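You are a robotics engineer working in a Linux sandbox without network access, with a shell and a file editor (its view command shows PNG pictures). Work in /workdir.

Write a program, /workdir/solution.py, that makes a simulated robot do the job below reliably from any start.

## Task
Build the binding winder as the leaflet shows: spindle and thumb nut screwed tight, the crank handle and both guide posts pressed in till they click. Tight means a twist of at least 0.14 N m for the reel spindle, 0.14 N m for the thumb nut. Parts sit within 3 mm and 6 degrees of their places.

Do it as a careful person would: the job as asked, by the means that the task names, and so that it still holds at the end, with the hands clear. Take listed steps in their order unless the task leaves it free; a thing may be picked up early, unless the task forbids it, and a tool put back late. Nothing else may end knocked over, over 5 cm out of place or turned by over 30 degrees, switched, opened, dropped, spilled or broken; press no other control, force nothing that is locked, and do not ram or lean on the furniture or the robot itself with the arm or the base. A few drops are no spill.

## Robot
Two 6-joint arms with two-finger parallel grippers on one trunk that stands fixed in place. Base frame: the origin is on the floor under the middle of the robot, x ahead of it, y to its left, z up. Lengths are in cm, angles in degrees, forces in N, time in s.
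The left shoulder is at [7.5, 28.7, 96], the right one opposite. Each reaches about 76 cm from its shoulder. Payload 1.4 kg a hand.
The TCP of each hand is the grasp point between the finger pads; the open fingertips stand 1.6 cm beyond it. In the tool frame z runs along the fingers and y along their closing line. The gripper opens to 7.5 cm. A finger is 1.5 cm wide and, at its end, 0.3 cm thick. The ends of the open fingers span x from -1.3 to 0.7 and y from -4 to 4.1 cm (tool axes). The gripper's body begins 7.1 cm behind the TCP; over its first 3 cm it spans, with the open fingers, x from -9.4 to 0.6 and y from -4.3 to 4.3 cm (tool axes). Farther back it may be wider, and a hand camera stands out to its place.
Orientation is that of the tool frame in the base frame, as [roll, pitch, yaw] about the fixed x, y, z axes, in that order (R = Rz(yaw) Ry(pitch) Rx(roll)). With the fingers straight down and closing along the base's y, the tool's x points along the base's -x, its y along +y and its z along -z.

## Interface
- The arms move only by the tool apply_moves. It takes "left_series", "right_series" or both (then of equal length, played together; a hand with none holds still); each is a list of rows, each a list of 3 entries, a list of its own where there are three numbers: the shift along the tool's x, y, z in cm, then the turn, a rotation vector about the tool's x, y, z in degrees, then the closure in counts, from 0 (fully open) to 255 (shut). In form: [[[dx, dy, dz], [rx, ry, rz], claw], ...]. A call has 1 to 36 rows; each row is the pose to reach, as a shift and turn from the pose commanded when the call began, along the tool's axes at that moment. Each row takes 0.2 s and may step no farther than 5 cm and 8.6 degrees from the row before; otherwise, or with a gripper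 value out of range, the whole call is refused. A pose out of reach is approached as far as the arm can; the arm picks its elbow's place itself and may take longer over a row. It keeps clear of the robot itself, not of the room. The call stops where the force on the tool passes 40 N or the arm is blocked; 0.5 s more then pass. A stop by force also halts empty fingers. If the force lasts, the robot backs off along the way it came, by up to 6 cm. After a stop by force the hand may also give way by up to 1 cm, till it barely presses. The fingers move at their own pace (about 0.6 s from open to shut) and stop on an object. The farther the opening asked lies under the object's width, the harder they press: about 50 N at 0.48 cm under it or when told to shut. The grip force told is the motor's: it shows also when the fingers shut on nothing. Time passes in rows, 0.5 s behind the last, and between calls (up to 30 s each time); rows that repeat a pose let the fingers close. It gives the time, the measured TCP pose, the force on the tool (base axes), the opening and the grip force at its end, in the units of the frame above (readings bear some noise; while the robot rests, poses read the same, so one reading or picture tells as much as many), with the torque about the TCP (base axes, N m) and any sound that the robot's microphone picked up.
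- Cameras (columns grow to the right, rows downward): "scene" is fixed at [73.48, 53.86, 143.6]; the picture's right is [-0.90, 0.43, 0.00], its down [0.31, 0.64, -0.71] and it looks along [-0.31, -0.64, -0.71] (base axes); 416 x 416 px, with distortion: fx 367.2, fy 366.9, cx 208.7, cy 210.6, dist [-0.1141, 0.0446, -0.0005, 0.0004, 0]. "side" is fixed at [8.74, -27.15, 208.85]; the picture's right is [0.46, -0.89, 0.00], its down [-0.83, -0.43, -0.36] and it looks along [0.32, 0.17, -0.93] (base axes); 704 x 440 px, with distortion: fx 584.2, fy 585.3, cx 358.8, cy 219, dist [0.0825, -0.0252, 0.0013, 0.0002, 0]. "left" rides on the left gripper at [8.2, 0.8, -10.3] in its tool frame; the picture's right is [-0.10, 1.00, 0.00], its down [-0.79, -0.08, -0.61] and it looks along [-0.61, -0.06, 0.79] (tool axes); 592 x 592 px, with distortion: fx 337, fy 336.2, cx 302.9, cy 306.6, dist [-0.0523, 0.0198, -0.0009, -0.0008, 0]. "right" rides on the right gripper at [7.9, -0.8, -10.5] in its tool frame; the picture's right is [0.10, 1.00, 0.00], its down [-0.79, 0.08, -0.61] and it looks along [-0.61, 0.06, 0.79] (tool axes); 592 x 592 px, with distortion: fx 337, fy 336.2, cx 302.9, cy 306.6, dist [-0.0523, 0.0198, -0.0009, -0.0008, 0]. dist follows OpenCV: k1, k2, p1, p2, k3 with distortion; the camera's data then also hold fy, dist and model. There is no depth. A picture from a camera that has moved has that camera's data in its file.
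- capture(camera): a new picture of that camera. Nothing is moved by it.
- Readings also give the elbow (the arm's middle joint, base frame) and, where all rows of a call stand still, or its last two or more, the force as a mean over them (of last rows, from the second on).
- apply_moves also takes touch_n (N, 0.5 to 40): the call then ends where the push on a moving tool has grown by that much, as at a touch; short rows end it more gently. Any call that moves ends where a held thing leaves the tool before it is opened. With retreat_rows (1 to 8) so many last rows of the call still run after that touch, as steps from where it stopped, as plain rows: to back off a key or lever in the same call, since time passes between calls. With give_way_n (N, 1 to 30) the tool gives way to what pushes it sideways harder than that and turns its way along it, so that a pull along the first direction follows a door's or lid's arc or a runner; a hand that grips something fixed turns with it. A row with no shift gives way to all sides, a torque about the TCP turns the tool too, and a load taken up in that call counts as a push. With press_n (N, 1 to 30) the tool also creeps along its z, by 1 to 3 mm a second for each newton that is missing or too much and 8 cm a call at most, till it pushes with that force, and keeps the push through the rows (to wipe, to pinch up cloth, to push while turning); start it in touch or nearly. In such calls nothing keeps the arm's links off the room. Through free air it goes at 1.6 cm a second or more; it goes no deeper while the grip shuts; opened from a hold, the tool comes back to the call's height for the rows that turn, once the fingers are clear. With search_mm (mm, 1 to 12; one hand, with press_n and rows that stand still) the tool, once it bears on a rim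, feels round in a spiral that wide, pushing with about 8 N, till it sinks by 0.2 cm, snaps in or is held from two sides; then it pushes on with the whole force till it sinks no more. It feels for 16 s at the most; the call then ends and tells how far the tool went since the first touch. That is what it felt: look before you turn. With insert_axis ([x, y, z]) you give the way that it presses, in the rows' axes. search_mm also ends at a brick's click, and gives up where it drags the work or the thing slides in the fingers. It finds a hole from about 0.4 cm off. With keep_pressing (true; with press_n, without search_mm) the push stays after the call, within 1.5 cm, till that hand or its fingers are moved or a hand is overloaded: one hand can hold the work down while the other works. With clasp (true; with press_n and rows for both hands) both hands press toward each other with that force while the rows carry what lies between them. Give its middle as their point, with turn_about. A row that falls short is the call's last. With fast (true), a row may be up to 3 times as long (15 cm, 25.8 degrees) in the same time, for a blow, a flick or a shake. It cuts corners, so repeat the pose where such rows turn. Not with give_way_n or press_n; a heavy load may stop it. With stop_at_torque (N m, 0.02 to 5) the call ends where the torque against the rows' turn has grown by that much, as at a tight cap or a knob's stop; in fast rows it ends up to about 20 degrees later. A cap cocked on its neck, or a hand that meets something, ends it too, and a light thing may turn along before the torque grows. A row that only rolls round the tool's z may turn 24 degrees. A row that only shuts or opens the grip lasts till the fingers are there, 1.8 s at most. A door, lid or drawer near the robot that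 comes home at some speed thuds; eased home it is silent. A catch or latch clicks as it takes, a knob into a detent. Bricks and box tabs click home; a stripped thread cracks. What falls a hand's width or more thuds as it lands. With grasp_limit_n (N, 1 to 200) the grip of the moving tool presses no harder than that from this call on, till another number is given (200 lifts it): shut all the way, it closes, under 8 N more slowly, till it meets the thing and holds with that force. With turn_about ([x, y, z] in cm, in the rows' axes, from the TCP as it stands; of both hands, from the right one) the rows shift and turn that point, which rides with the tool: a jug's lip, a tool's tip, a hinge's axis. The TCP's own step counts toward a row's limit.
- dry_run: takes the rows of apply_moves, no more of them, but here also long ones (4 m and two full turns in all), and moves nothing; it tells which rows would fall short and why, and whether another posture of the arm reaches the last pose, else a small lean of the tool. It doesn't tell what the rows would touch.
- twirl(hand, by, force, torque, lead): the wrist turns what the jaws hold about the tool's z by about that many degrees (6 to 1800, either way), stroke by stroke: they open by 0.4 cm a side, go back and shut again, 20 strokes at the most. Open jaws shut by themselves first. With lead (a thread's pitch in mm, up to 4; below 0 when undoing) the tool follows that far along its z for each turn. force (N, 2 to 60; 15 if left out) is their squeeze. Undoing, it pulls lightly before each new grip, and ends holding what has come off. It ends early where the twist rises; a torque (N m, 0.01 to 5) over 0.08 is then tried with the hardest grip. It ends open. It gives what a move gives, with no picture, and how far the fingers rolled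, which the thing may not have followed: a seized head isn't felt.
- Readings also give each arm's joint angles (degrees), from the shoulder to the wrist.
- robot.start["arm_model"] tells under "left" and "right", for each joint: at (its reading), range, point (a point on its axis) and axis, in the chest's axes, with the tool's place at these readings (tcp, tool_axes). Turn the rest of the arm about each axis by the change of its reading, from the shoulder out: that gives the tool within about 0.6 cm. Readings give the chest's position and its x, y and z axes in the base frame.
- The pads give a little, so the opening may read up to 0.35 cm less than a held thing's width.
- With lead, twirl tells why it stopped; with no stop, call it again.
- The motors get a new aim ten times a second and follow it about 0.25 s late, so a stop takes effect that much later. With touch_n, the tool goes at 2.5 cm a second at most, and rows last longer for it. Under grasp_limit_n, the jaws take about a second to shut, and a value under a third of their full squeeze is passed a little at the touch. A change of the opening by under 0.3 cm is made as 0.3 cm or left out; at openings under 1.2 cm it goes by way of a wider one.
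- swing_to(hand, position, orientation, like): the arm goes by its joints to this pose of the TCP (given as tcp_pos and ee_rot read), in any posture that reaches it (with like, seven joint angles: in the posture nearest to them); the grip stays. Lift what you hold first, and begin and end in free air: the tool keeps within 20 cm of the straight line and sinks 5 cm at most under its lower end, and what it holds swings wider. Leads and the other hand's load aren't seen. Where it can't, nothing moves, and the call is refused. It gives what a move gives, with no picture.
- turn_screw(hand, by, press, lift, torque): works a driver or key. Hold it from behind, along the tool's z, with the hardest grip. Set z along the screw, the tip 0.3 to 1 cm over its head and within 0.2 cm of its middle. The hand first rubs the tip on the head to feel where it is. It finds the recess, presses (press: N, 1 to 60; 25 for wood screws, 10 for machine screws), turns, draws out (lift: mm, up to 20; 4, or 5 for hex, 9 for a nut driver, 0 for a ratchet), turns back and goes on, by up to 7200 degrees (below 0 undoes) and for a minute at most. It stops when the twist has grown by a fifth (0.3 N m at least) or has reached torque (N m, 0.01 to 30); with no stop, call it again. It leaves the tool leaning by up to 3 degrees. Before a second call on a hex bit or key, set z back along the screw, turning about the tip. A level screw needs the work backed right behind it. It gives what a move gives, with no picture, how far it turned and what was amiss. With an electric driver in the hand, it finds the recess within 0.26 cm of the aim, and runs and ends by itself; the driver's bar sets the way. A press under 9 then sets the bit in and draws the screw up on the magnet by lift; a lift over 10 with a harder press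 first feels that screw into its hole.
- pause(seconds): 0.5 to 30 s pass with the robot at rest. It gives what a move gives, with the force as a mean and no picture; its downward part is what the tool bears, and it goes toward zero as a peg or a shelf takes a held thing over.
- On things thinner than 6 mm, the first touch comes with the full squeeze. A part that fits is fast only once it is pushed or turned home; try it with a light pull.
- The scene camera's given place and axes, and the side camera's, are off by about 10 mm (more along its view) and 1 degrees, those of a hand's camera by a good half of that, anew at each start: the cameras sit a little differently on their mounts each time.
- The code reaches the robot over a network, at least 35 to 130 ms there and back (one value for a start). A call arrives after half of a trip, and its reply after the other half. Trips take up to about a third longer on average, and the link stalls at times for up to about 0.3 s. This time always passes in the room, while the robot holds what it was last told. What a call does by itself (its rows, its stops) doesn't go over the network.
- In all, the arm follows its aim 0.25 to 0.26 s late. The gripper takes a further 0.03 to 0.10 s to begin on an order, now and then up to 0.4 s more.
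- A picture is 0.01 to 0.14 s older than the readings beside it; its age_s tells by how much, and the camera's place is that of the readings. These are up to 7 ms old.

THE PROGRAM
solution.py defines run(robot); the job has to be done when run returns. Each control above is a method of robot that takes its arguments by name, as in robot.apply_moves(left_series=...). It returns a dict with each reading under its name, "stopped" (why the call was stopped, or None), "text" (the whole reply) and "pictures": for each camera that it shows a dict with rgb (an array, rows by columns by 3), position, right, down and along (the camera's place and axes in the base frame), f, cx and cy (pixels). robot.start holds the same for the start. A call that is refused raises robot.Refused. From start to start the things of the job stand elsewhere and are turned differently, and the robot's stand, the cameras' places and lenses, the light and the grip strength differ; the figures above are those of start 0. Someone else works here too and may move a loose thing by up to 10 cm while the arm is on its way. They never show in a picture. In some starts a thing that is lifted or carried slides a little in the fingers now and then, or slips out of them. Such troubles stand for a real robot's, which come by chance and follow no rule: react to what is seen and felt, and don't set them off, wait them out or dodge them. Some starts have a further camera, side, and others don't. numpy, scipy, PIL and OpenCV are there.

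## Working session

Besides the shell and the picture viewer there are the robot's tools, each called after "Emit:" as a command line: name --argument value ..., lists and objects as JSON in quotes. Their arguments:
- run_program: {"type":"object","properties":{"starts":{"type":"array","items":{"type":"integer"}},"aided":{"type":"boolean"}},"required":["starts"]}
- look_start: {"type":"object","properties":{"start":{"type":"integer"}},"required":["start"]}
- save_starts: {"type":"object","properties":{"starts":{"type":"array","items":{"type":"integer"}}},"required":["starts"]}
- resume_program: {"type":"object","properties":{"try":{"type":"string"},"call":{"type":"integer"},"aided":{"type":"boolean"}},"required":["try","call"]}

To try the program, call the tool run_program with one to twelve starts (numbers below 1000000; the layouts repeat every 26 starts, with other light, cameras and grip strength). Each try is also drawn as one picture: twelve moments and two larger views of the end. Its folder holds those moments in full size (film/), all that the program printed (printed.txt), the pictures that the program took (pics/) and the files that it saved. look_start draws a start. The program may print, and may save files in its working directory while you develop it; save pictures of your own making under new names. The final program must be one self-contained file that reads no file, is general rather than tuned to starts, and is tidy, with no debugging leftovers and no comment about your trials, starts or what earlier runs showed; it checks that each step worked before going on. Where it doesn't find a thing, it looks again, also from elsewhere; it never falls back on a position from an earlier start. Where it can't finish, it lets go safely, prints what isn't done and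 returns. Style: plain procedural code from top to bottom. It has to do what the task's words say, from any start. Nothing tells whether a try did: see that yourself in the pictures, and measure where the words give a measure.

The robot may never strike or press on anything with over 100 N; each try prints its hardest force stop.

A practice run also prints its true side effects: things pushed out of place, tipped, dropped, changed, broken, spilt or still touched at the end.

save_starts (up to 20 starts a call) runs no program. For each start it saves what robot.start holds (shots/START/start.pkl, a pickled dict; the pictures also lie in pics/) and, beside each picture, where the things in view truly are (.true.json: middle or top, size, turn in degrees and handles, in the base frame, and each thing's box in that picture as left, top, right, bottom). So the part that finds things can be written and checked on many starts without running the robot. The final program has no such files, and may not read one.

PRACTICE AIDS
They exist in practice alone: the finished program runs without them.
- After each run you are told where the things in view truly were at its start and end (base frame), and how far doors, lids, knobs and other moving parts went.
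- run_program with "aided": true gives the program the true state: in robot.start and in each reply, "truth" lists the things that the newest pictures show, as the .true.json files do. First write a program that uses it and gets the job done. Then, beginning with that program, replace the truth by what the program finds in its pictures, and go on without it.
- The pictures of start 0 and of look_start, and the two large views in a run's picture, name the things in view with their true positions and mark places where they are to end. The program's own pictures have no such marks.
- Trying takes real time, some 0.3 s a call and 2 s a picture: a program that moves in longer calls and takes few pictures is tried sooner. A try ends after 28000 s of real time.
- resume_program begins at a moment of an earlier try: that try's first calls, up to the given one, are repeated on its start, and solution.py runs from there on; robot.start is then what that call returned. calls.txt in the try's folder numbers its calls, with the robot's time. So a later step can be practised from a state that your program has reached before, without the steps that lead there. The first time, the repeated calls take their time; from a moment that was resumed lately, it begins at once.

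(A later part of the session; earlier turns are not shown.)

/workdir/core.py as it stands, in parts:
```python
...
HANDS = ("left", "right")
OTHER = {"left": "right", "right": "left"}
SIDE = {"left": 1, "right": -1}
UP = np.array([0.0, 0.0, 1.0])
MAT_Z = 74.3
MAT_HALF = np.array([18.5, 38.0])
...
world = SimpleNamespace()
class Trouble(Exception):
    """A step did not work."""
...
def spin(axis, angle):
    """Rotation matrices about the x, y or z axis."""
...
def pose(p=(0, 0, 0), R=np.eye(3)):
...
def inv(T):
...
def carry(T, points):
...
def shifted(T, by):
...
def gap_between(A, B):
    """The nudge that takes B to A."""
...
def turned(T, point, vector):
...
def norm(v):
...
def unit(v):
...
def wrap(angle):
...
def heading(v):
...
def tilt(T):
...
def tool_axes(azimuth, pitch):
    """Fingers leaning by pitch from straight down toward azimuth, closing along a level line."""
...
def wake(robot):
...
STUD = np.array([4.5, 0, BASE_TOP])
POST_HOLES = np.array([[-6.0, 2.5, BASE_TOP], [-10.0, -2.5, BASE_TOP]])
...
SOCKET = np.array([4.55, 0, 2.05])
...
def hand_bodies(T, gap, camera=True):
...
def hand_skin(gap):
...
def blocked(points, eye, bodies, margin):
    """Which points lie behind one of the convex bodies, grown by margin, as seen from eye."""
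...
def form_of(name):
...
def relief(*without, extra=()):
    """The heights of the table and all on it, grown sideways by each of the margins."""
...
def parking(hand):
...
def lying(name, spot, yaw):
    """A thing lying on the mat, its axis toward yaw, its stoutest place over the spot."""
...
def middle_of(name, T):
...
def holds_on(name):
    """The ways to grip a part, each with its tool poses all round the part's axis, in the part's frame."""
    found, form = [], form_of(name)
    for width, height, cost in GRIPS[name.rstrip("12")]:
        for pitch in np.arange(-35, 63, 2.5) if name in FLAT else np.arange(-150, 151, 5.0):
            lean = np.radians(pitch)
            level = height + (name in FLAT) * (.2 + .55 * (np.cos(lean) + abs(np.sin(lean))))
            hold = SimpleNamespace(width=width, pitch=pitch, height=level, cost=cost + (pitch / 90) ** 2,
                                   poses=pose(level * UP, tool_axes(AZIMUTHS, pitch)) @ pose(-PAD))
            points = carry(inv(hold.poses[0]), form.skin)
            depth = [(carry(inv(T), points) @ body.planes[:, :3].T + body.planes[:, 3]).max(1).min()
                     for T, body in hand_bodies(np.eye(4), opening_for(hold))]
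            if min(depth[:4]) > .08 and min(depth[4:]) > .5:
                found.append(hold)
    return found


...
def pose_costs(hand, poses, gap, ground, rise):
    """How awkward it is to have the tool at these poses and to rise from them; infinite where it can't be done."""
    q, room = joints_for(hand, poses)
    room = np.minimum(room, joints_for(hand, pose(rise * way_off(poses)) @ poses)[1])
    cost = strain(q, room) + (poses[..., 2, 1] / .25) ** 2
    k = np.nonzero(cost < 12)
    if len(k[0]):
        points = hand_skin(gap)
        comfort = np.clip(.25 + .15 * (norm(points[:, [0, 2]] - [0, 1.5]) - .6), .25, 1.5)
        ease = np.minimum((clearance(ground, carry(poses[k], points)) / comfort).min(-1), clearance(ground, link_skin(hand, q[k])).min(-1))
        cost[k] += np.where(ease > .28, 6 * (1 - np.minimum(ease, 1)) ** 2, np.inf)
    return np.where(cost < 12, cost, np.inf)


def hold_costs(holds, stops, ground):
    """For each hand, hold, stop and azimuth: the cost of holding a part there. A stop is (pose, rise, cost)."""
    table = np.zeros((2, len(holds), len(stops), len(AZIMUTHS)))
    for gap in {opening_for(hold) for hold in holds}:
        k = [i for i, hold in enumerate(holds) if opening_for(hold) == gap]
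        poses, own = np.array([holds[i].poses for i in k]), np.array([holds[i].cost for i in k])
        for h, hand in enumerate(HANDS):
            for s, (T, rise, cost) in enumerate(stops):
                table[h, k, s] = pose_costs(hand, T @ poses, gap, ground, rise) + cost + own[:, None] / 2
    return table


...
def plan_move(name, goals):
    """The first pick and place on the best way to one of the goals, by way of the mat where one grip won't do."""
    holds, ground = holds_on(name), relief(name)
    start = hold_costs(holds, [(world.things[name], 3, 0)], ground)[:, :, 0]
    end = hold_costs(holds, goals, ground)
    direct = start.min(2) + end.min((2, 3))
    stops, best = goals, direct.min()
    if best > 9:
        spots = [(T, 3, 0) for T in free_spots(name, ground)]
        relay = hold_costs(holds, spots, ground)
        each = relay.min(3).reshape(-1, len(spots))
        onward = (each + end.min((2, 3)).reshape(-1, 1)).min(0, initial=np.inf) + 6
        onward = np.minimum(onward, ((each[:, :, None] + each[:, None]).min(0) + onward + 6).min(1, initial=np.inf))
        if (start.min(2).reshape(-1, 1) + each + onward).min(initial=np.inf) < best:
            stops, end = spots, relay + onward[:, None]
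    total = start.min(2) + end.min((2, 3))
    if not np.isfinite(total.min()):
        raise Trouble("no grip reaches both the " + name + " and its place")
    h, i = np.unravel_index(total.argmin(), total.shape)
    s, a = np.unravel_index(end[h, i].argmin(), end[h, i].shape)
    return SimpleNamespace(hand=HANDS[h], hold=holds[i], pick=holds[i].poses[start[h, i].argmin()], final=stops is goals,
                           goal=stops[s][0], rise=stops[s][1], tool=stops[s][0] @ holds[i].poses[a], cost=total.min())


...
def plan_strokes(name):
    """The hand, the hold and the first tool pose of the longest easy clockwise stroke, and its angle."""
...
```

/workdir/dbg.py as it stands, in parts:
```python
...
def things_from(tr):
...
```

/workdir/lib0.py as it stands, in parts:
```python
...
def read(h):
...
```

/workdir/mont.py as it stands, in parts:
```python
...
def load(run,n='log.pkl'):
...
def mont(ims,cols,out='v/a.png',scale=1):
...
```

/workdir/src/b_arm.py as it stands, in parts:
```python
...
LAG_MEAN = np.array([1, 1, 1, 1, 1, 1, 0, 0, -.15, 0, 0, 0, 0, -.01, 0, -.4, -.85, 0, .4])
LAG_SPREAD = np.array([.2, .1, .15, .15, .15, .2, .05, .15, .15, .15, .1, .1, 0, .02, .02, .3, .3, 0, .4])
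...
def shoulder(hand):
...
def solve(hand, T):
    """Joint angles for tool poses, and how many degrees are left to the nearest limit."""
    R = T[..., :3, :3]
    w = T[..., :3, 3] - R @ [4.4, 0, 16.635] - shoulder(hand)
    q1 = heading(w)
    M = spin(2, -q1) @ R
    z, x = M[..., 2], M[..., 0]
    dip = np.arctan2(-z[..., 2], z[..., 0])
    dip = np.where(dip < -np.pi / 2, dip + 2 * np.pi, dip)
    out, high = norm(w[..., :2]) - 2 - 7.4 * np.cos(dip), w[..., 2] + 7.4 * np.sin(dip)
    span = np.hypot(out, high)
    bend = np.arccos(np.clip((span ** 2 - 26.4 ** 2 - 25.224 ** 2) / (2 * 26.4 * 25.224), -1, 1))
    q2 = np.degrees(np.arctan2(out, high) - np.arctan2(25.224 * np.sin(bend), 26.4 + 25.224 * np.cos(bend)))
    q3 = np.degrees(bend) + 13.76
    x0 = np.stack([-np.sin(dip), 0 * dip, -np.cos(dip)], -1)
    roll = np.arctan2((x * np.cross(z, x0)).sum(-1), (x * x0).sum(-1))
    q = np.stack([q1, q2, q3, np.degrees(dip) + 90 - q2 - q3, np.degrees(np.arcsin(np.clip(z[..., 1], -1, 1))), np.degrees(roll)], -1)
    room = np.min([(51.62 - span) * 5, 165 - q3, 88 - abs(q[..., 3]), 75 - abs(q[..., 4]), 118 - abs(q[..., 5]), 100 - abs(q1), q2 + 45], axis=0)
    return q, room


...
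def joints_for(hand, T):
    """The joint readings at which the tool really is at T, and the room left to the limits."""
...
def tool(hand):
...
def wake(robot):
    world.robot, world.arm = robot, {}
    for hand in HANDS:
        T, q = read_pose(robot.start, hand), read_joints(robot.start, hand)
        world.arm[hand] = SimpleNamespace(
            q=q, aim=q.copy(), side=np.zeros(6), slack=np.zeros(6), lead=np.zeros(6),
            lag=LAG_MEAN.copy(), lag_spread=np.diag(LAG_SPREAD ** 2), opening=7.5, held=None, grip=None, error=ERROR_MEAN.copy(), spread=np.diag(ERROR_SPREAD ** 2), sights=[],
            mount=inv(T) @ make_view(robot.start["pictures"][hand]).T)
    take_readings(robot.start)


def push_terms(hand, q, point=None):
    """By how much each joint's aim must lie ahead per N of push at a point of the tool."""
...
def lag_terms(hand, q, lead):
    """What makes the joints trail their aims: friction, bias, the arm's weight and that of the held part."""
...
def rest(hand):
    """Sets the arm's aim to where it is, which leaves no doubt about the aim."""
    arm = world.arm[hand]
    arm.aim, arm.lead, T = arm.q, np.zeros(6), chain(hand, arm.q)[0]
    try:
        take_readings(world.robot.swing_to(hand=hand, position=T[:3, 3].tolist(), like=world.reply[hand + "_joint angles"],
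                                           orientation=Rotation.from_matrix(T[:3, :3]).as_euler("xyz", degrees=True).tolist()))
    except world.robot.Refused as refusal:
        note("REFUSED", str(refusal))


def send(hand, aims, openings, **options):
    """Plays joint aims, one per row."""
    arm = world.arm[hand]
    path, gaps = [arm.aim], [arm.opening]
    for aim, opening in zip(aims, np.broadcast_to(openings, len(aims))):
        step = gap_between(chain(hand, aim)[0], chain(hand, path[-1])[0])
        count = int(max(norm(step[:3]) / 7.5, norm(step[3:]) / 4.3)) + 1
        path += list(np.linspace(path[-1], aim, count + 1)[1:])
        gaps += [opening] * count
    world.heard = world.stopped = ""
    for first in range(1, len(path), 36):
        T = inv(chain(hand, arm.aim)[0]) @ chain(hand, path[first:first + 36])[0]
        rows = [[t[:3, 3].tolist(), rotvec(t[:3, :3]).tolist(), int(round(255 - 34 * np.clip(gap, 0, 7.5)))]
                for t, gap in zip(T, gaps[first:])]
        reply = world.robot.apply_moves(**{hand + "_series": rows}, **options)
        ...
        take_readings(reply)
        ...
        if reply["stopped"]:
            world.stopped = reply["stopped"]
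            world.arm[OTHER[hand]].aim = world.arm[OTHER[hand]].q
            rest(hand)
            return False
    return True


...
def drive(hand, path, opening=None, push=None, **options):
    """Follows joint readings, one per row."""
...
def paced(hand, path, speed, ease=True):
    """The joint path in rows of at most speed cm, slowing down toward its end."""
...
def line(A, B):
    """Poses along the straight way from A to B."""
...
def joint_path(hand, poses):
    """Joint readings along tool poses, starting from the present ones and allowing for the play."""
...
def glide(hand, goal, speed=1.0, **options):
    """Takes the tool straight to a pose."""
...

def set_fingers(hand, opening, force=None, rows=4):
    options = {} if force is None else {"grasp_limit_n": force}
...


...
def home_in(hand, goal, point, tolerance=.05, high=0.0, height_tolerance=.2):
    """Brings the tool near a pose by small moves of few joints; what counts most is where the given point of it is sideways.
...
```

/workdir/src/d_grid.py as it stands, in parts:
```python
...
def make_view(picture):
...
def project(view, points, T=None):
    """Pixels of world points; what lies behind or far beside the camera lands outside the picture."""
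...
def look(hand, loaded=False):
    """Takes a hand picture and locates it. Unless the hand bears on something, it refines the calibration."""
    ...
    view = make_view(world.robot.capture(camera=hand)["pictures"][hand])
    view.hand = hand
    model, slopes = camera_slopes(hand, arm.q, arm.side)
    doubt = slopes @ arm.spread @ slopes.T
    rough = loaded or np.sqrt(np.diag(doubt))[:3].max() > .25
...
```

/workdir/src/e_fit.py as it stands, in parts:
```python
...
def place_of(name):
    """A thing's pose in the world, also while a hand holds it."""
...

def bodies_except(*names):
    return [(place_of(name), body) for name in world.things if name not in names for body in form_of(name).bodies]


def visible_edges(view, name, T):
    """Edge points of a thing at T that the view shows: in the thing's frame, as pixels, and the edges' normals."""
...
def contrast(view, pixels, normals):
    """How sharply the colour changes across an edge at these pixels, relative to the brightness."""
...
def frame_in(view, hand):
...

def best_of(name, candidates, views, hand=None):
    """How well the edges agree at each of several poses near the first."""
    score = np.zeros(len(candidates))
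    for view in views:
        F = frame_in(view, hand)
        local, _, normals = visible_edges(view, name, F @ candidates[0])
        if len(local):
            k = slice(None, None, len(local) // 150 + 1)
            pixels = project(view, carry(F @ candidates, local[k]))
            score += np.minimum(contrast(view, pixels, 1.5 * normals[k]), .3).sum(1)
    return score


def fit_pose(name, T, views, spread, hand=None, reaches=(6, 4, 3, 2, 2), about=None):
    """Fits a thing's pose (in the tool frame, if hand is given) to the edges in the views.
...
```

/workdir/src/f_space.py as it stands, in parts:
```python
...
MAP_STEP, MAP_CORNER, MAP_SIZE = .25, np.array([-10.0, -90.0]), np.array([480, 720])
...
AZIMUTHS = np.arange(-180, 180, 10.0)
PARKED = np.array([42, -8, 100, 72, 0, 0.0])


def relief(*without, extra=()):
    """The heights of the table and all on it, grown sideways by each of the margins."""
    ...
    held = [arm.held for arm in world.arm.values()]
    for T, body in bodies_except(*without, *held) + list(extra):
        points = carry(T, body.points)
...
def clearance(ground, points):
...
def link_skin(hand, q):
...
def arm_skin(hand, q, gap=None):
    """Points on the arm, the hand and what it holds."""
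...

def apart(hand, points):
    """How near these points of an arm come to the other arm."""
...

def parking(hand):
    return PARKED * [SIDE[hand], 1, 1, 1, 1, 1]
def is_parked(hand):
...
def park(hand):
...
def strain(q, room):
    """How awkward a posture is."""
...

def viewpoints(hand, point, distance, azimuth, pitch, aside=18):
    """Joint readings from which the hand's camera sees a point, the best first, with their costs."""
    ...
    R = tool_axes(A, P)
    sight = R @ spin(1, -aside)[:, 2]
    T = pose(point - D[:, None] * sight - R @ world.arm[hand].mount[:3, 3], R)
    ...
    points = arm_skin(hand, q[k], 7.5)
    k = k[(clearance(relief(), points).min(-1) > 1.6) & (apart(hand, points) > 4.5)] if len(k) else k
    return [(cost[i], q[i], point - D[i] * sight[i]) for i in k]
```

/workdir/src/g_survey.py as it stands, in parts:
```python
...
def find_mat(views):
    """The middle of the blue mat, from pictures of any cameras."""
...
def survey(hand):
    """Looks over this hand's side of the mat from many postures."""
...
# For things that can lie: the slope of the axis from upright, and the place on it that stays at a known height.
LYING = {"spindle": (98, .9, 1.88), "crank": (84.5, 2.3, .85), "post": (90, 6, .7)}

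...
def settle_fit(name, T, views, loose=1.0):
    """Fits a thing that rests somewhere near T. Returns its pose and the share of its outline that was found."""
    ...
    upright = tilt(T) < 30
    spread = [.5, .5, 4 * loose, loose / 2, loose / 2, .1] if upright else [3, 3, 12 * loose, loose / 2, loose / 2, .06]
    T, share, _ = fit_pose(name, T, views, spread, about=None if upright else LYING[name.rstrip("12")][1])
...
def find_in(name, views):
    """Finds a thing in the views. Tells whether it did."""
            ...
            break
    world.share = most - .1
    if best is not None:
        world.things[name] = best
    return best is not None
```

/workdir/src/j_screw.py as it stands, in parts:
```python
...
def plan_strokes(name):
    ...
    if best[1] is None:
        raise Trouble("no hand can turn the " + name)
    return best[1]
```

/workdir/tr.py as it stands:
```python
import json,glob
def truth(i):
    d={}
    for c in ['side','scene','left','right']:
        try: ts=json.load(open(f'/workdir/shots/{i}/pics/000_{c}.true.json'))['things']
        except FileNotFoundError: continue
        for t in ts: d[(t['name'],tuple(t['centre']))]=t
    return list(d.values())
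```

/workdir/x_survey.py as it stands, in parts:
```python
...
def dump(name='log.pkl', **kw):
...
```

```bash
cd /workdir && cat replay.py && cat > t8.py <<'EOF'
from dbg import *
import sys,time,types
W=c.world
def setup(i,seed=0):
    st=pickle.load(open(f'shots/{i}/start.pkl','rb'))
    c.wake(types.SimpleNamespace(start=st))
    for h in c.HANDS: W.arm[h].q=c.parking(h); W.arm[h].aim=c.parking(h)
    t=truth(i); W.things=things_from(t); W.unseen=0
    b=[x for x in t if 'block' in x['name']][0]['centre']; W.mat=np.array(b[:2])+[10,23.5]
    W.things['base']=c.pose([*(W.mat+[3.5,0]),74.3],c.spin(2,-90))
    for n in list(W.things):
        if n not in('post1','post2'): W.things[n][2,3]=74.3
    rng=np.random.default_rng(i+100*seed); missing=[n for n in ('spindle','spacer','teal','roll','cream','nut','crank','post1','post2') if n not in W.things]
    for n,key in(('spindle','spindle'),('crank','crank')):
        if n in missing: continue
        ctr=np.array([x for x in t if key in x['name']][0]['centre'])
        del W.things[n]; g=c.relief()
        for k in range(200):
            T=c.lying(n,(0,0),rng.uniform(0,360)); m=c.middle_of(n,T); T=c.shifted(T,[*(ctr-m)[:2],0])
            P=c.carry(T,c.form_of(n).skin); cells=np.rint((P[:,:2]-c.MAP_CORNER)/c.MAP_STEP).astype(int)
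            if (g[cells[:,0],cells[:,1],2]<74.31).all(): break
        W.things[n]=T
    return missing
def goals(n):
    B=W.things['base']; S=B@c.pose(c.STUD)
    seat={'spindle':0,'spacer':1.95,'teal':2.85,'roll':3.2,'cream':8.2,'nut':10.75}
    if n=='crank': return [(W.things['cream']@c.pose(c.SOCKET-[0,0,.75]),3,0)]
    if n.startswith('post'): return [(B@c.pose(c.POST_HOLES[int(n[-1])-1]-[0,0,1.2]),3,0)]
    if n in('spindle','nut'): return [(S@c.pose((0,0,seat[n])),3,0)]
    return [(S@c.pose((0,0,seat[n]+d)),12.8-seat[n]-d,.6*d) for d in(0,1,2,3,4.5)]
def show(n):
    s=n[:3]+':'
    if n in W.things:
      for k in range(4):
        try: p=c.plan_move(n,goals(n))
        except c.Trouble as e: s+='FAIL'; break
        s+='%s%d'%(p.hand[0],p.hold.pitch)+('(%.0f)'%p.cost+('d%.0f'%(p.goal[2,3]-goals(n)[0][0][2,3]) if p.goal[2,3]-goals(n)[0][0][2,3]>.1 else '') if p.final else '>')
        if p.final: break
        W.things[n]=p.goal
    else: s+='?'
    W.things[n]=goals(n)[0][0]
    if n in('spindle','nut'):
        try: p=c.plan_strokes(n); s+='[%s%d w%.0f %d]'%(p.hand[0],p.hold.pitch,p.hold.width,p.by)
        except c.Trouble: s+='[FAIL]'
    return s
if __name__=='__main__':
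  for i in map(int,sys.argv[1:]):
    t=time.time(); setup(i)
    print(i,int(W.mat[0]+3.5),int(W.mat[1]),' '.join(show(n) for n in('spindle','spacer','teal','roll','cream','nut','crank','post1','post2')),'%.0fs'%(time.time()-t),flush=True)
EOF
export OMP_NUM_THREADS=1 OPENBLAS_NUM_THREADS=1; (python3 t8.py $(seq 0 2 25) > o1.txt 2>&1 &) ; timeout 560 python3 t8.py $(seq 1 2 25) > o2.txt 2>&1; sleep 10; cat o1.txt o2.txt | sort -n
```

```text
from mont import *
import core as c, numpy as np, pickle
np.set_printoptions(precision=2, suppress=True, linewidth=170)
class Fake:
    def capture(s,camera): return dict(pictures={camera:s.pic})
def replay(run,st,mat,verbose=False):
    L=load(run); f=Fake(); f.start=pickle.load(open(f'/workdir/shots/{st}/start.pkl','rb')); c.wake(f); c.world.mat=np.array(mat); V=[]
    for l in L:
        if l['cam'] not in c.HANDS: continue
        h=l['cam']; c.take_readings(l['rd']); a=c.world.arm[h]
        a.side=np.tanh((c.solve(h,c.pose(*l['cmd'][h]))[0]-a.q)/.1)
        f.pic=l['pic']; v=c.look(h); v.name=l['name']; V.append(v)
        if verbose: print(h,v.located,getattr(v,'miss',0))
    return V
0 56 -3 spi:r-100>r-45(2)[r45 w1 130] spa:l52(1) tea:l47(0) rol:r35(0) cre:r35(0) nut:r27(3)[r60 w3 130] cra:r100>r80(1) pos:r45(0) pos:r45(0) 10s
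1 51 2 spi:l150>r80(2)[r40 w1 140] spa:r37(2)d2 tea:l47(0) rol:r35(0) cre:r32(0) nut:r37(0)[r42 w3 120] cra:r-70(4) pos:l35(0) pos:l45(0) 8s
2 61 7 spi:r70(2)[l70 w1 110] spa:l52(1) tea:l52(0) rol:l50(0) cre:r52(1) nut:r52(1)[l62 w3 90] cra:r-75>l80(2) pos:l45(0) pos:l45(0) 4s
3 56 7 spi:r145>l70(1)[l50 w1 120] spa:r52(2)d1 tea:l47(0) rol:l40(0) cre:r45(0) nut:l50(0)[l62 w3 120] cra:r75(2) pos:l35(0) pos:l40(0) 8s
4 46 -3 spi:r80(2)[r5 w1 190] spa:l52(1) tea:l47(0) rol:r45(0) cre:r17(0) nut:r17(0)[r5 w3 190] cra:r80(1) pos:r30(0) pos:r25(0) 3s
5 46 -3 spi:r70(3)[r5 w1 190] spa:r10(1)d1 tea:l47(0) rol:r40(0) cre:r17(0) nut:l35(0)[r5 w3 190] cra:r-80>l75(2) pos:r30(0) pos:r25(0) 5s
6 51 7 spi:r70(2)[l40 w1 140] spa:l52(1) tea:l47(0) rol:r40(0) cre:r37(0) nut:FAIL[l42 w3 120] cra:FAIL pos:l30(0) pos:l35(0) 5s
7 56 7 spi:l70(2)[l55 w1 120] spa:l52(1) tea:l47(0) rol:l40(0) cre:r45(0) nut:r45(0)[l62 w3 120] cra:r75(1) pos:l35(0) pos:l40(0) 2s
8 56 2 spi:r-50(4)[r50 w1 120] spa:l52(1) tea:l47(0) rol:r40(0) cre:r40(0) nut:FAIL[r62 w3 120] cra:r80(1) pos:l40(0) pos:l50(0) 2s
9 66 7 spi:r70(6)[l70 w1 90] spa:l52(1) tea:l52(1) rol:l60(1) cre:r55(2) nut:l52(1)[l62 w3 70] cra:r75(1) pos:l55(0) pos:l55(0) 2s
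10 61 -3 spi:r-100>r75(4)[r65 w1 120] spa:r52(1) tea:r47(0) rol:l60(1) cre:r45(0) nut:r45(0)[r62 w3 110] cra:r-85>r75(1) pos:l60(0) pos:r50(0) 10s
11 51 -8 spi:r-45(2)[r10 w1 190] spa:l52(1) tea:l47(0) rol:r45(0) cre:r22(0) nut:r30(0)[r27 w3 160] cra:r-70(4) pos:r35(0) pos:r30(0) 2s
12 46 -3 spi:l-45(4)[r5 w1 190] spa:r47(1) tea:l47(0) rol:r20(0) cre:r17(0) nut:l50(0)[r5 w3 190] cra:r75(1) pos:r30(0) pos:r25(0) 3s
13 46 12 spi:r105>r80(2)[l5 w1 190] spa:r47(1) tea:l47(0) rol:l20(0) cre:l32(0) nut:l42(0)[l5 w3 190] cra:r80(1) pos:l20(0) pos:l20(0) 8s
14 51 -8 spi:r75(4)[r10 w1 190] spa:r52(1) tea:l47(0) rol:r30(0) cre:r22(0) nut:FAIL[r27 w3 160] cra:r75(2) pos:r35(0) pos:r30(0) 3s
15 51 7 spi:r-60(3)[l40 w1 140] spa:r47(1) tea:l47(0) rol:l35(0) cre:r37(0) nut:l45(0)[l42 w3 120] cra:FAIL pos:l30(0) pos:l35(0) 4s
16 56 2 spi:r140>l70(1)[r50 w1 120] spa:l52(1) tea:l47(0) rol:r40(0) cre:r40(0) nut:r37(0)[r62 w3 120] cra:r75(1) pos:l40(0) pos:l50(0) 9s
17 46 7 spi:r65(1)[l10 w1 190] spa:l27(2)d1 tea:r52(0) rol:r30(0) cre:r30(0) nut:r30(0)[l27 w3 150] cra:FAIL pos:l20(0) pos:l30(0) 5s
18 61 7 spi:l75(5)[l65 w1 110] spa:l52(1) tea:l52(1) rol:l50(0) cre:r55(0) nut:l50(0)[l62 w3 90] cra:r120>r80(1) pos:l45(0) pos:l45(0) 4s
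19 46 -3 spi:r80(4)[r5 w1 190] spa:l52(1) tea:l47(0) rol:l35(0) cre:r17(0) nut:r17(0)[r5 w3 190] cra:r75(2) pos:r30(0) pos:r25(0) 3s
20 51 -3 spi:r70(2)[r10 w1 190] spa:l52(1) tea:l47(0) rol:r30(0) cre:r27(0) nut:r22(1)[r45 w3 150] cra:r70(3) pos:l45(0) pos:r35(0) 3s
21 51 -3 spi:r-50(3)[r10 w1 190] spa:r47(1) tea:l47(0) rol:r30(0) cre:r27(0) nut:r32(0)[r45 w3 150] cra:r75(1) pos:l45(0) pos:r35(0) 3s
22 56 -3 spi:r80(4)[r45 w1 130] spa:l52(1) tea:l52(0) rol:r35(0) cre:r35(0) nut:r45(0)[r60 w3 130] cra:r-65(4) pos:r45(0) pos:r45(0) 2s
23 51 7 spi:r65(1)[l40 w1 140] spa:l52(1) tea:l47(0) rol:l35(0) cre:r37(0) nut:r37(0)[l42 w3 120] cra:r-70(6) pos:l30(0) pos:l35(0) 3s
24 61 7 spi:l-45(5)[l65 w1 110] spa:l52(1) tea:l52(1) rol:l50(0) cre:r55(0) nut:l50(0)[l62 w3 90] cra:FAIL pos:l45(0) pos:l45(0) 4s
25 56 7 spi:r145>l75(2)[l50 w1 120] spa:l52(1) tea:l47(0) rol:l40(0) cre:r45(0) nut:l40(0)[l62 w3 120] cra:r80(1) pos:l35(0) pos:l40(0) 9s
```

```bash
cd /workdir && cat > t9.py <<'EOF'
from t8 import *
ims=[]
col=dict(base=(170,130,90),block=(150,110,70),post1=(200,200,200),post2=(200,200,200),teal=(0,160,160),cream=(240,240,220),roll=(220,100,140),spacer=(220,30,30),nut=(220,190,40),spindle=(20,20,20),crank=(0,0,0))
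for i in range(26):
    setup(i); s=4; o=np.full((40*s,80*s,3),(70,100,160),np.uint8)
    for n in col:
        if n not in W.things: continue
        for b in c.form_of(n).bodies:
            P=c.carry(W.things[n],b.points)[:,:2]-W.mat
            cv2.fillConvexPoly(o,cv2.convexHull(np.rint(np.c_[(40-P[:,1])*s,(20-P[:,0])*s]).astype(np.int32)),col[n])
    cv2.putText(o,'%d  x%.0f y%.0f'%(i,W.mat[0]+3.5,W.mat[1]),(3,12),0,.45,(255,255,0),1); o[-1]=0;o[:,-1]=0
    ims.append(o)
mont(ims,4)
EOF
python3 t9.py
```

```text
(no output)
```

View /workdir/v/a.png

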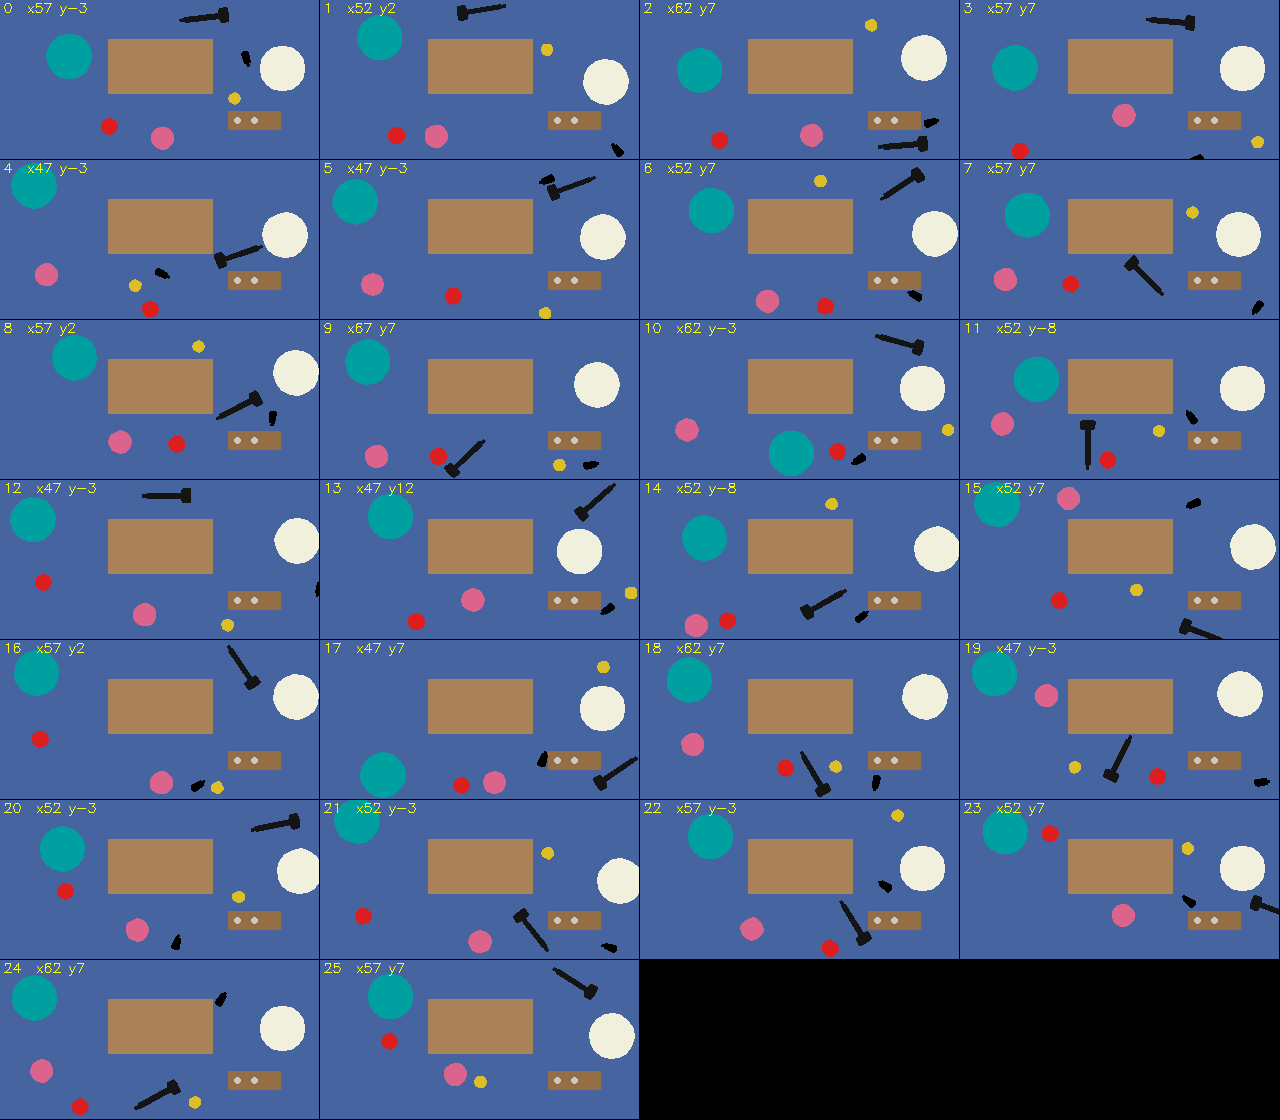

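```bash
cd /workdir && rm -f v4.pkl; df -h . | tail -1; du -sh runs; ls runs/021_start11/pics | head -8; ls runs/021_start11/pics | wc -l; grep -n "capture" runs/021_start11/calls.txt | sed -n '1,3p;$p' | cut -c1-150; tail -3 runs/021_start11/calls.txt | cut -c1-200; python3 - <<'EOF'
import pickle
L=pickle.load(open('/workdir/runs/021_start11/log.pkl','rb'))
for k,cl in enumerate(L['calls'][:12]): print(k,cl['name'],len(cl['reply'].get('truth',[])),cl['reply'].get('clock'))
print([cl['reply'] for cl in L['calls'] if cl['name']=='capture'][0].keys())
print(L['calls'][3]['reply']['truth'][0]); print([cl['reply']['text'][:300] for cl in L['calls'] if cl['name']=='capture'][0])
EOF
```

```text
/dev/vda        252G  2.2G   80G   3% /
634M	runs
466_right.json
466_right.png
468_right.json
468_right.png
480_right.json
480_right.png
483_right.json
483_right.png
36
4:4 15.3 s capture
6:6 19.8 s capture
8:8 25.1 s capture
517:517 1588.1 s capture
515 1586.6 s apply_moves
516 1588.0 s apply_moves
517 1588.1 s capture
0 apply_moves 11 1338.5
1 apply_moves 11 1343.3
2 capture 12 None
3 apply_moves 11 1348.0
4 capture 11 None
5 apply_moves 11 1351.0
6 apply_moves 11 1352.2
7 apply_moves 11 1353.4
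8 apply_moves 11 1354.7
9 apply_moves 11 1355.8
10 apply_moves 11 1357.0
11 apply_moves 11 1358.2
dict_keys(['stopped', 'text', 'taken', 'truth'])
{'name': 'teal reel flange', 'centre': [51.5, -12.4, 80.7], 'size': [11.2, 11.2, 1.6], 'yaw': 157.0, 'tilt': 0, 'foot_top_z': [79.9, 81.5]}
taken
```

```bash
cd /workdir && mkdir -p old && cp -r src old/src_v1 && python3 - <<'EOF'
import re
def sub(path, old, new, count=1):
    s=open(path).read(); assert old in s, (path, old); open(path,'w').write(s.replace(old,new,count))
p='src/b_arm.py'
sub(p,"(51.62 - span) * 5","(51.5 - span) * 5")
sub(p,"""    except world.robot.Refused as refusal:
        note("REFUSED", str(refusal))
""","""    except world.robot.Refused:
        note("REFUSED")
        pass
""")
sub(p,"""            world.stopped = reply["stopped"]
            world.arm[OTHER[hand]].aim = world.arm[OTHER[hand]].q
            rest(hand)
            return False
    return True
""","""            note("STOP", hand, reply["stopped"], arm.gap)
            world.arm[OTHER[hand]].aim = world.arm[OTHER[hand]].q
            rest(hand)
        check_grips()
        if reply["stopped"]:
            return False
    return True
""")
sub(p,'world.heard = world.stopped = ""','world.heard = ""')
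sub(p,'''def send(hand, aims''','''def check_grips():
    """Notices when the fingers have shut where a part should be. It is then expected on the mat below."""
    for hand, arm in world.arm.items():
        if arm.held and arm.gap < .45 * min(arm.hold.width, 1.4):
            name, T = arm.held, place_of(arm.held)
            world.things[name], arm.held = shifted(T, (MAT_Z - T[2, 3]) * UP), None
            raise Trouble("the " + name + " slipped out of the fingers")


def send(hand, aims''')
sub(p,"held=None, grip=None, error","held=None, hold=None, grip=None,\n            error")
sub(p,"def set_fingers(hand, opening, force=None, rows=4):","def set_fingers(hand, opening, force=None, rows=2):")

p='src/d_grid.py'
sub(p,"    view.hand = hand\n","    view.hand = hand\n    note(tag=view)\n")

p='src/e_fit.py'
sub(p,'''def bodies_except(''','''def moved_to(name, T):
    """Records a thing's pose. What stands in the base or the block goes along with it."""
    box = form_of(name).box
    if box and name in world.things:
        back = inv(world.things[name])
        for other, place in world.things.items():
            x, y, z = (back @ place)[:3, 3]
            if abs(x) < box[0] / 2 and abs(y) < box[1] / 2 and z > .4:
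                world.things[other] = T @ back @ place
    world.things[name] = T


def bodies_except(''')
sub(p,'''def best_of(name, candidates, views, hand=None):
    """How well the edges agree at each of several poses near the first."""
    score = np.zeros(len(candidates))
    for view in views:
        F = frame_in(view, hand)
        local, _, normals = visible_edges(view, name, F @ candidates[0])
        if len(local):
            k = slice(None, None, len(local) // 150 + 1)
            pixels = project(view, carry(F @ candidates, local[k]))
            score += np.minimum(contrast(view, pixels, 1.5 * normals[k]), .3).sum(1)
    return score
''','''def edge_scores(name, T, candidates, views, step, hand=None):
    """How well the edges agree at each of several poses near T, which lie about step apart."""
    score = np.zeros(len(candidates))
    for view in views:
        F = frame_in(view, hand)
        local, _, normals = visible_edges(view, name, F @ T)
        if len(local):
            k = slice(None, None, len(local) // 120 + 1)
            pixels = project(view, carry(F @ candidates, local[k]))
            width = max(1.5, .6 * step * view.K[0, 0] / norm((F @ T)[:3, 3] - view.T[:3, 3]))
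            score += np.minimum(contrast(view, pixels, width * normals[k]), .3).mean(1)
    return score
''')

p='src/f_space.py'
s=open(p).read()
a=s.index('def apart('); b=s.index('def parking(')
s=s[:a]+'''def apart(hand, points, claimed=()):
    """How near these points of an arm come to the other arm, as it stands and in the postures claimed for it."""
    other = arm_skin(OTHER[hand], np.array([world.arm[OTHER[hand]].q, *claimed]))
    return np.minimum(cKDTree(other.reshape(-1, 3)).query(points, distance_upper_bound=8)[0].min(-1), 8)


def joint_line(*postures):
    return np.vstack([np.linspace(a, b, int(np.abs(b - a).max() / 2) + 2)[k > 0:] for k, (a, b) in enumerate(zip(postures, postures[1:]))])


def route(hand, goal, gap, detours=150):
    """A joint path to goal that keeps clear of everything, over it where needed; None if there is none."""
    start, ground = world.arm[hand].q, relief()
    ends = arm_skin(hand, np.array([start, goal]), gap)
    at_ends, least_apart = clearance(ground, ends).min(1, keepdims=True), min(3, apart(hand, ends[0]) - .3)

    def is_free(*postures):
        points = arm_skin(hand, joint_line(*postures), gap)
        wanted = np.minimum(1.4, (at_ends - .55 + .3 * norm(points[:, None] - ends)).min(1))
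        return (clearance(ground, points) >= wanted).all() and apart(hand, points).min() > least_apart

    tucked = [np.r_[q[0], PARKED[1:4], q[4:]] for q in (start, goal)]
    ways = [(start, goal)]
    for lift in (5, 10, 16, 24, 34):
        a, b = (np.array([q[0], max(q[1] - lift, min(q[1], -25)), *q[2:]]) for q in (start, goal))
        ways += [(start, a, b, goal)] + [(start, a, *tucked, b, goal)] * (lift > 12)
    for way in ways:
        if is_free(*way):
            return joint_line(*way)
    swerves = np.random.default_rng(0).normal([0, -10, 0, 0, 0, 0], [7, 10, 16, 16, 12, 14], (detours, 6))
    vias = [next((via for via in np.clip(end + swerves, *JOINT_RANGE) if is_free(end, via) and is_free(via, tuck)), None)
            for end, tuck in zip((start, goal), tucked)]
    if vias[0] is None or vias[1] is None or not is_free(*tucked):
        return None
    return joint_line(start, vias[0], *([] if is_free(*vias) else tucked), vias[1], goal)


def travel(hand, goal, opening=None):
    """Takes the arm through free air to these joint readings, with the fingers as narrow as they may be on the way."""
    arm = world.arm[hand]
    gap = arm.gap if opening is None else min(arm.gap, opening)
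    path = route(hand, goal, gap)
    if path is None and not is_parked(OTHER[hand]) and world.arm[OTHER[hand]].held is None:
        park(OTHER[hand])
        path = route(hand, goal, gap)
    if path is None:
        raise Trouble("no free way for the " + hand + " arm")
    rows = paced(hand, path, 2.6 if arm.held else 3.8)
    if opening is not None:
        opening = np.where(np.arange(len(rows)) < len(rows) - 4, min(arm.opening, opening), opening)
    if not drive(hand, rows, opening):
        raise Trouble("the " + hand + " arm was stopped on its way")


'''+s[b:]
s=s.replace("PARKED = np.array([42, -8, 100, 72, 0, 0.0])\n","PARKED = np.array([42, -8, 100, 72, 0, 0.0])\nJOINT_RANGE = np.array([[-95, -40, 28, -85, -70, -112], [95, 100, 160, 85, 70, 112]])\n")
s=s.replace("def viewpoints(hand, point, distance, azimuth, pitch, aside=18):","def viewpoints(hand, point, distance, azimuth, pitch, claimed=()):")
s=s.replace("sight = R @ spin(1, -aside)[:, 2]","sight = R @ spin(1, -18)[:, 2]").replace("(apart(hand, points) > 4.5)","(apart(hand, points, claimed) > 4.5)")
s=s.replace("def relief(*without, extra=()):","def relief(*without):").replace("bodies_except(*without, *held) + list(extra)","bodies_except(*without, *held)")
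s+='''

def look_at(hand, points, names, azimuth, pitch, distance, claimed=()):
    """Takes the hand's camera to where it sees these points of the named things well, and looks. Returns that view in a list, or none."""
    points, other = np.reshape(points, (-1, 3)), OTHER[hand]
    in_front = hand_bodies(tool(other), world.arm[other].gap) + bodies_except(*names)
    found = viewpoints(hand, points.mean(0), distance, azimuth, pitch, claimed)
    for _, q, _ in sorted(found, key=lambda f: f[0] + 25 * blocked(points, f[2], in_front, .1).mean())[:6]:
        if route(hand, q, world.arm[hand].gap, 40) is not None:
            travel(hand, q, 7.5)
            return [look(hand)]
    return []


def way_off(T):
    """The direction nearest to straight up in which open fingers leave what is between them."""
    return unit(UP - T[..., :3, 1] * T[..., 2:3, 1])


def above(hand, T, gap, least=2.5):
    """The nearest pose from which the hand can travel: straight over T or, for an empty hand, also back from it."""
    ground, steps = relief(), np.arange(0, 16, .5)
    up, back = way_off(T), -T[:3, 2]
    ways = np.array([up] if world.arm[hand].held else [up, unit(up + back), back, unit(back - up * (back @ up - .3))])
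    poses = pose(steps[:, None] * ways[:, None]) @ T
    q, room = joints_for(hand, poses)
    ease = np.minimum(clearance(ground, arm_skin(hand, q, gap)).min(-1), 1.5)
    usable = np.logical_and.accumulate((room >= np.minimum(.2, room[:, :1])) & (ease >= np.minimum(ease[:, :1], .5) - .01), 1)
    worth = 10 * ease + 3 * np.minimum(steps, least) - .3 * steps - .5 * np.arange(len(ways))[:, None]
    return poses[np.unravel_index(np.where(usable, worth, -np.inf).argmax(), worth.shape)]


def rise(hand, least=2.5):
    glide(hand, above(hand, tool(hand), world.arm[hand].gap, least), 1.0)
'''
open(p,'w').write(s)

p='src/g_survey.py'
sub(p,'''"post": (90, 6, .7)}''','''"post": (90, 6, .7), "roll": (90, 2.9, 2.8)}''')
sub(p,"spread = [.5, .5, 4 * loose, loose / 2, loose / 2, .1] if upright","spread = [.1, .1, 4 * loose, loose / 2, loose / 2, .03] if upright")
sub(p,'''    world.share = most - .1
    if best is not None:
        world.things[name] = best
    return best is not None
''','''    note("find_in", name, most - .1)
    if best is not None:
        moved_to(name, best)
    return best is not None


def look_all_over():
    views = []
    for hand in HANDS:
        if world.arm[hand].held is None:
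            views += survey(hand)
            park(hand)
    return views


def free_hands(point):
    """The empty hands, the one nearer to the point first."""
    return sorted((hand for hand in HANDS if world.arm[hand].held is None), key=lambda hand: norm(shoulder(hand) - point))


def look_closely(name):
    T = world.things[name]
    points = carry(T, np.outer([.1, .5, .9], form_of(name).top * UP))
    for hand in free_hands(points[1]):
        views = look_at(hand, points, [name], heading(points[1] - shoulder(hand)), 15, 26 if name == "base" else 19)
        if views:
            return views
    return []


def look_around(point):
    views = []
    for hand in free_hands(point):
        for turn in (-35, 35):
            views += look_at(hand, [*point[:2], MAT_Z + 1], [], heading(point - shoulder(hand)) + turn, 10, 30)
        park(hand)
    return views


def confirm(name, views):
    """Tells whether the views show a thing where it is believed to be, and refines its pose if so."""
    T = world.things[name]
    starts = [T] + [turned(T, middle_of(name, T), 180 * UP)] * (name == "crank" and tilt(T) > 30)
    found, share = max((settle_fit(name, start, views) for start in starts), key=lambda fit: fit[1])
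    note("confirm", name, share, gap_between(found, T), view=views)
    if share > .45:
        moved_to(name, found)
    return share > .45


def find(name):
    """Makes sure where a thing is. If it isn't where it was, the search goes round that place and then all over the mat."""
    misses = 0
    for _ in range(6):
        views = look_closely(name) if name in world.things else []
        if views and confirm(name, views):
            return
        if not (views and find_in(name, views)):
            misses += 1
            if misses > 3:
                break
            world.unseen = 6
            views += look_around(world.things[name][:3, 3]) if misses == 1 and name in world.things else look_all_over()
            world.unseen = 0
            find_in(name, views)
    raise Trouble("the " + name + " is not to be found")
''')
EOF
cat > src/h_plan.py <<'EOF'


# ---------------------------------------------------------------- places and holds

# The leaflet's steps. For each part: what it goes on and where it sits on that; then, as heights over that seat,
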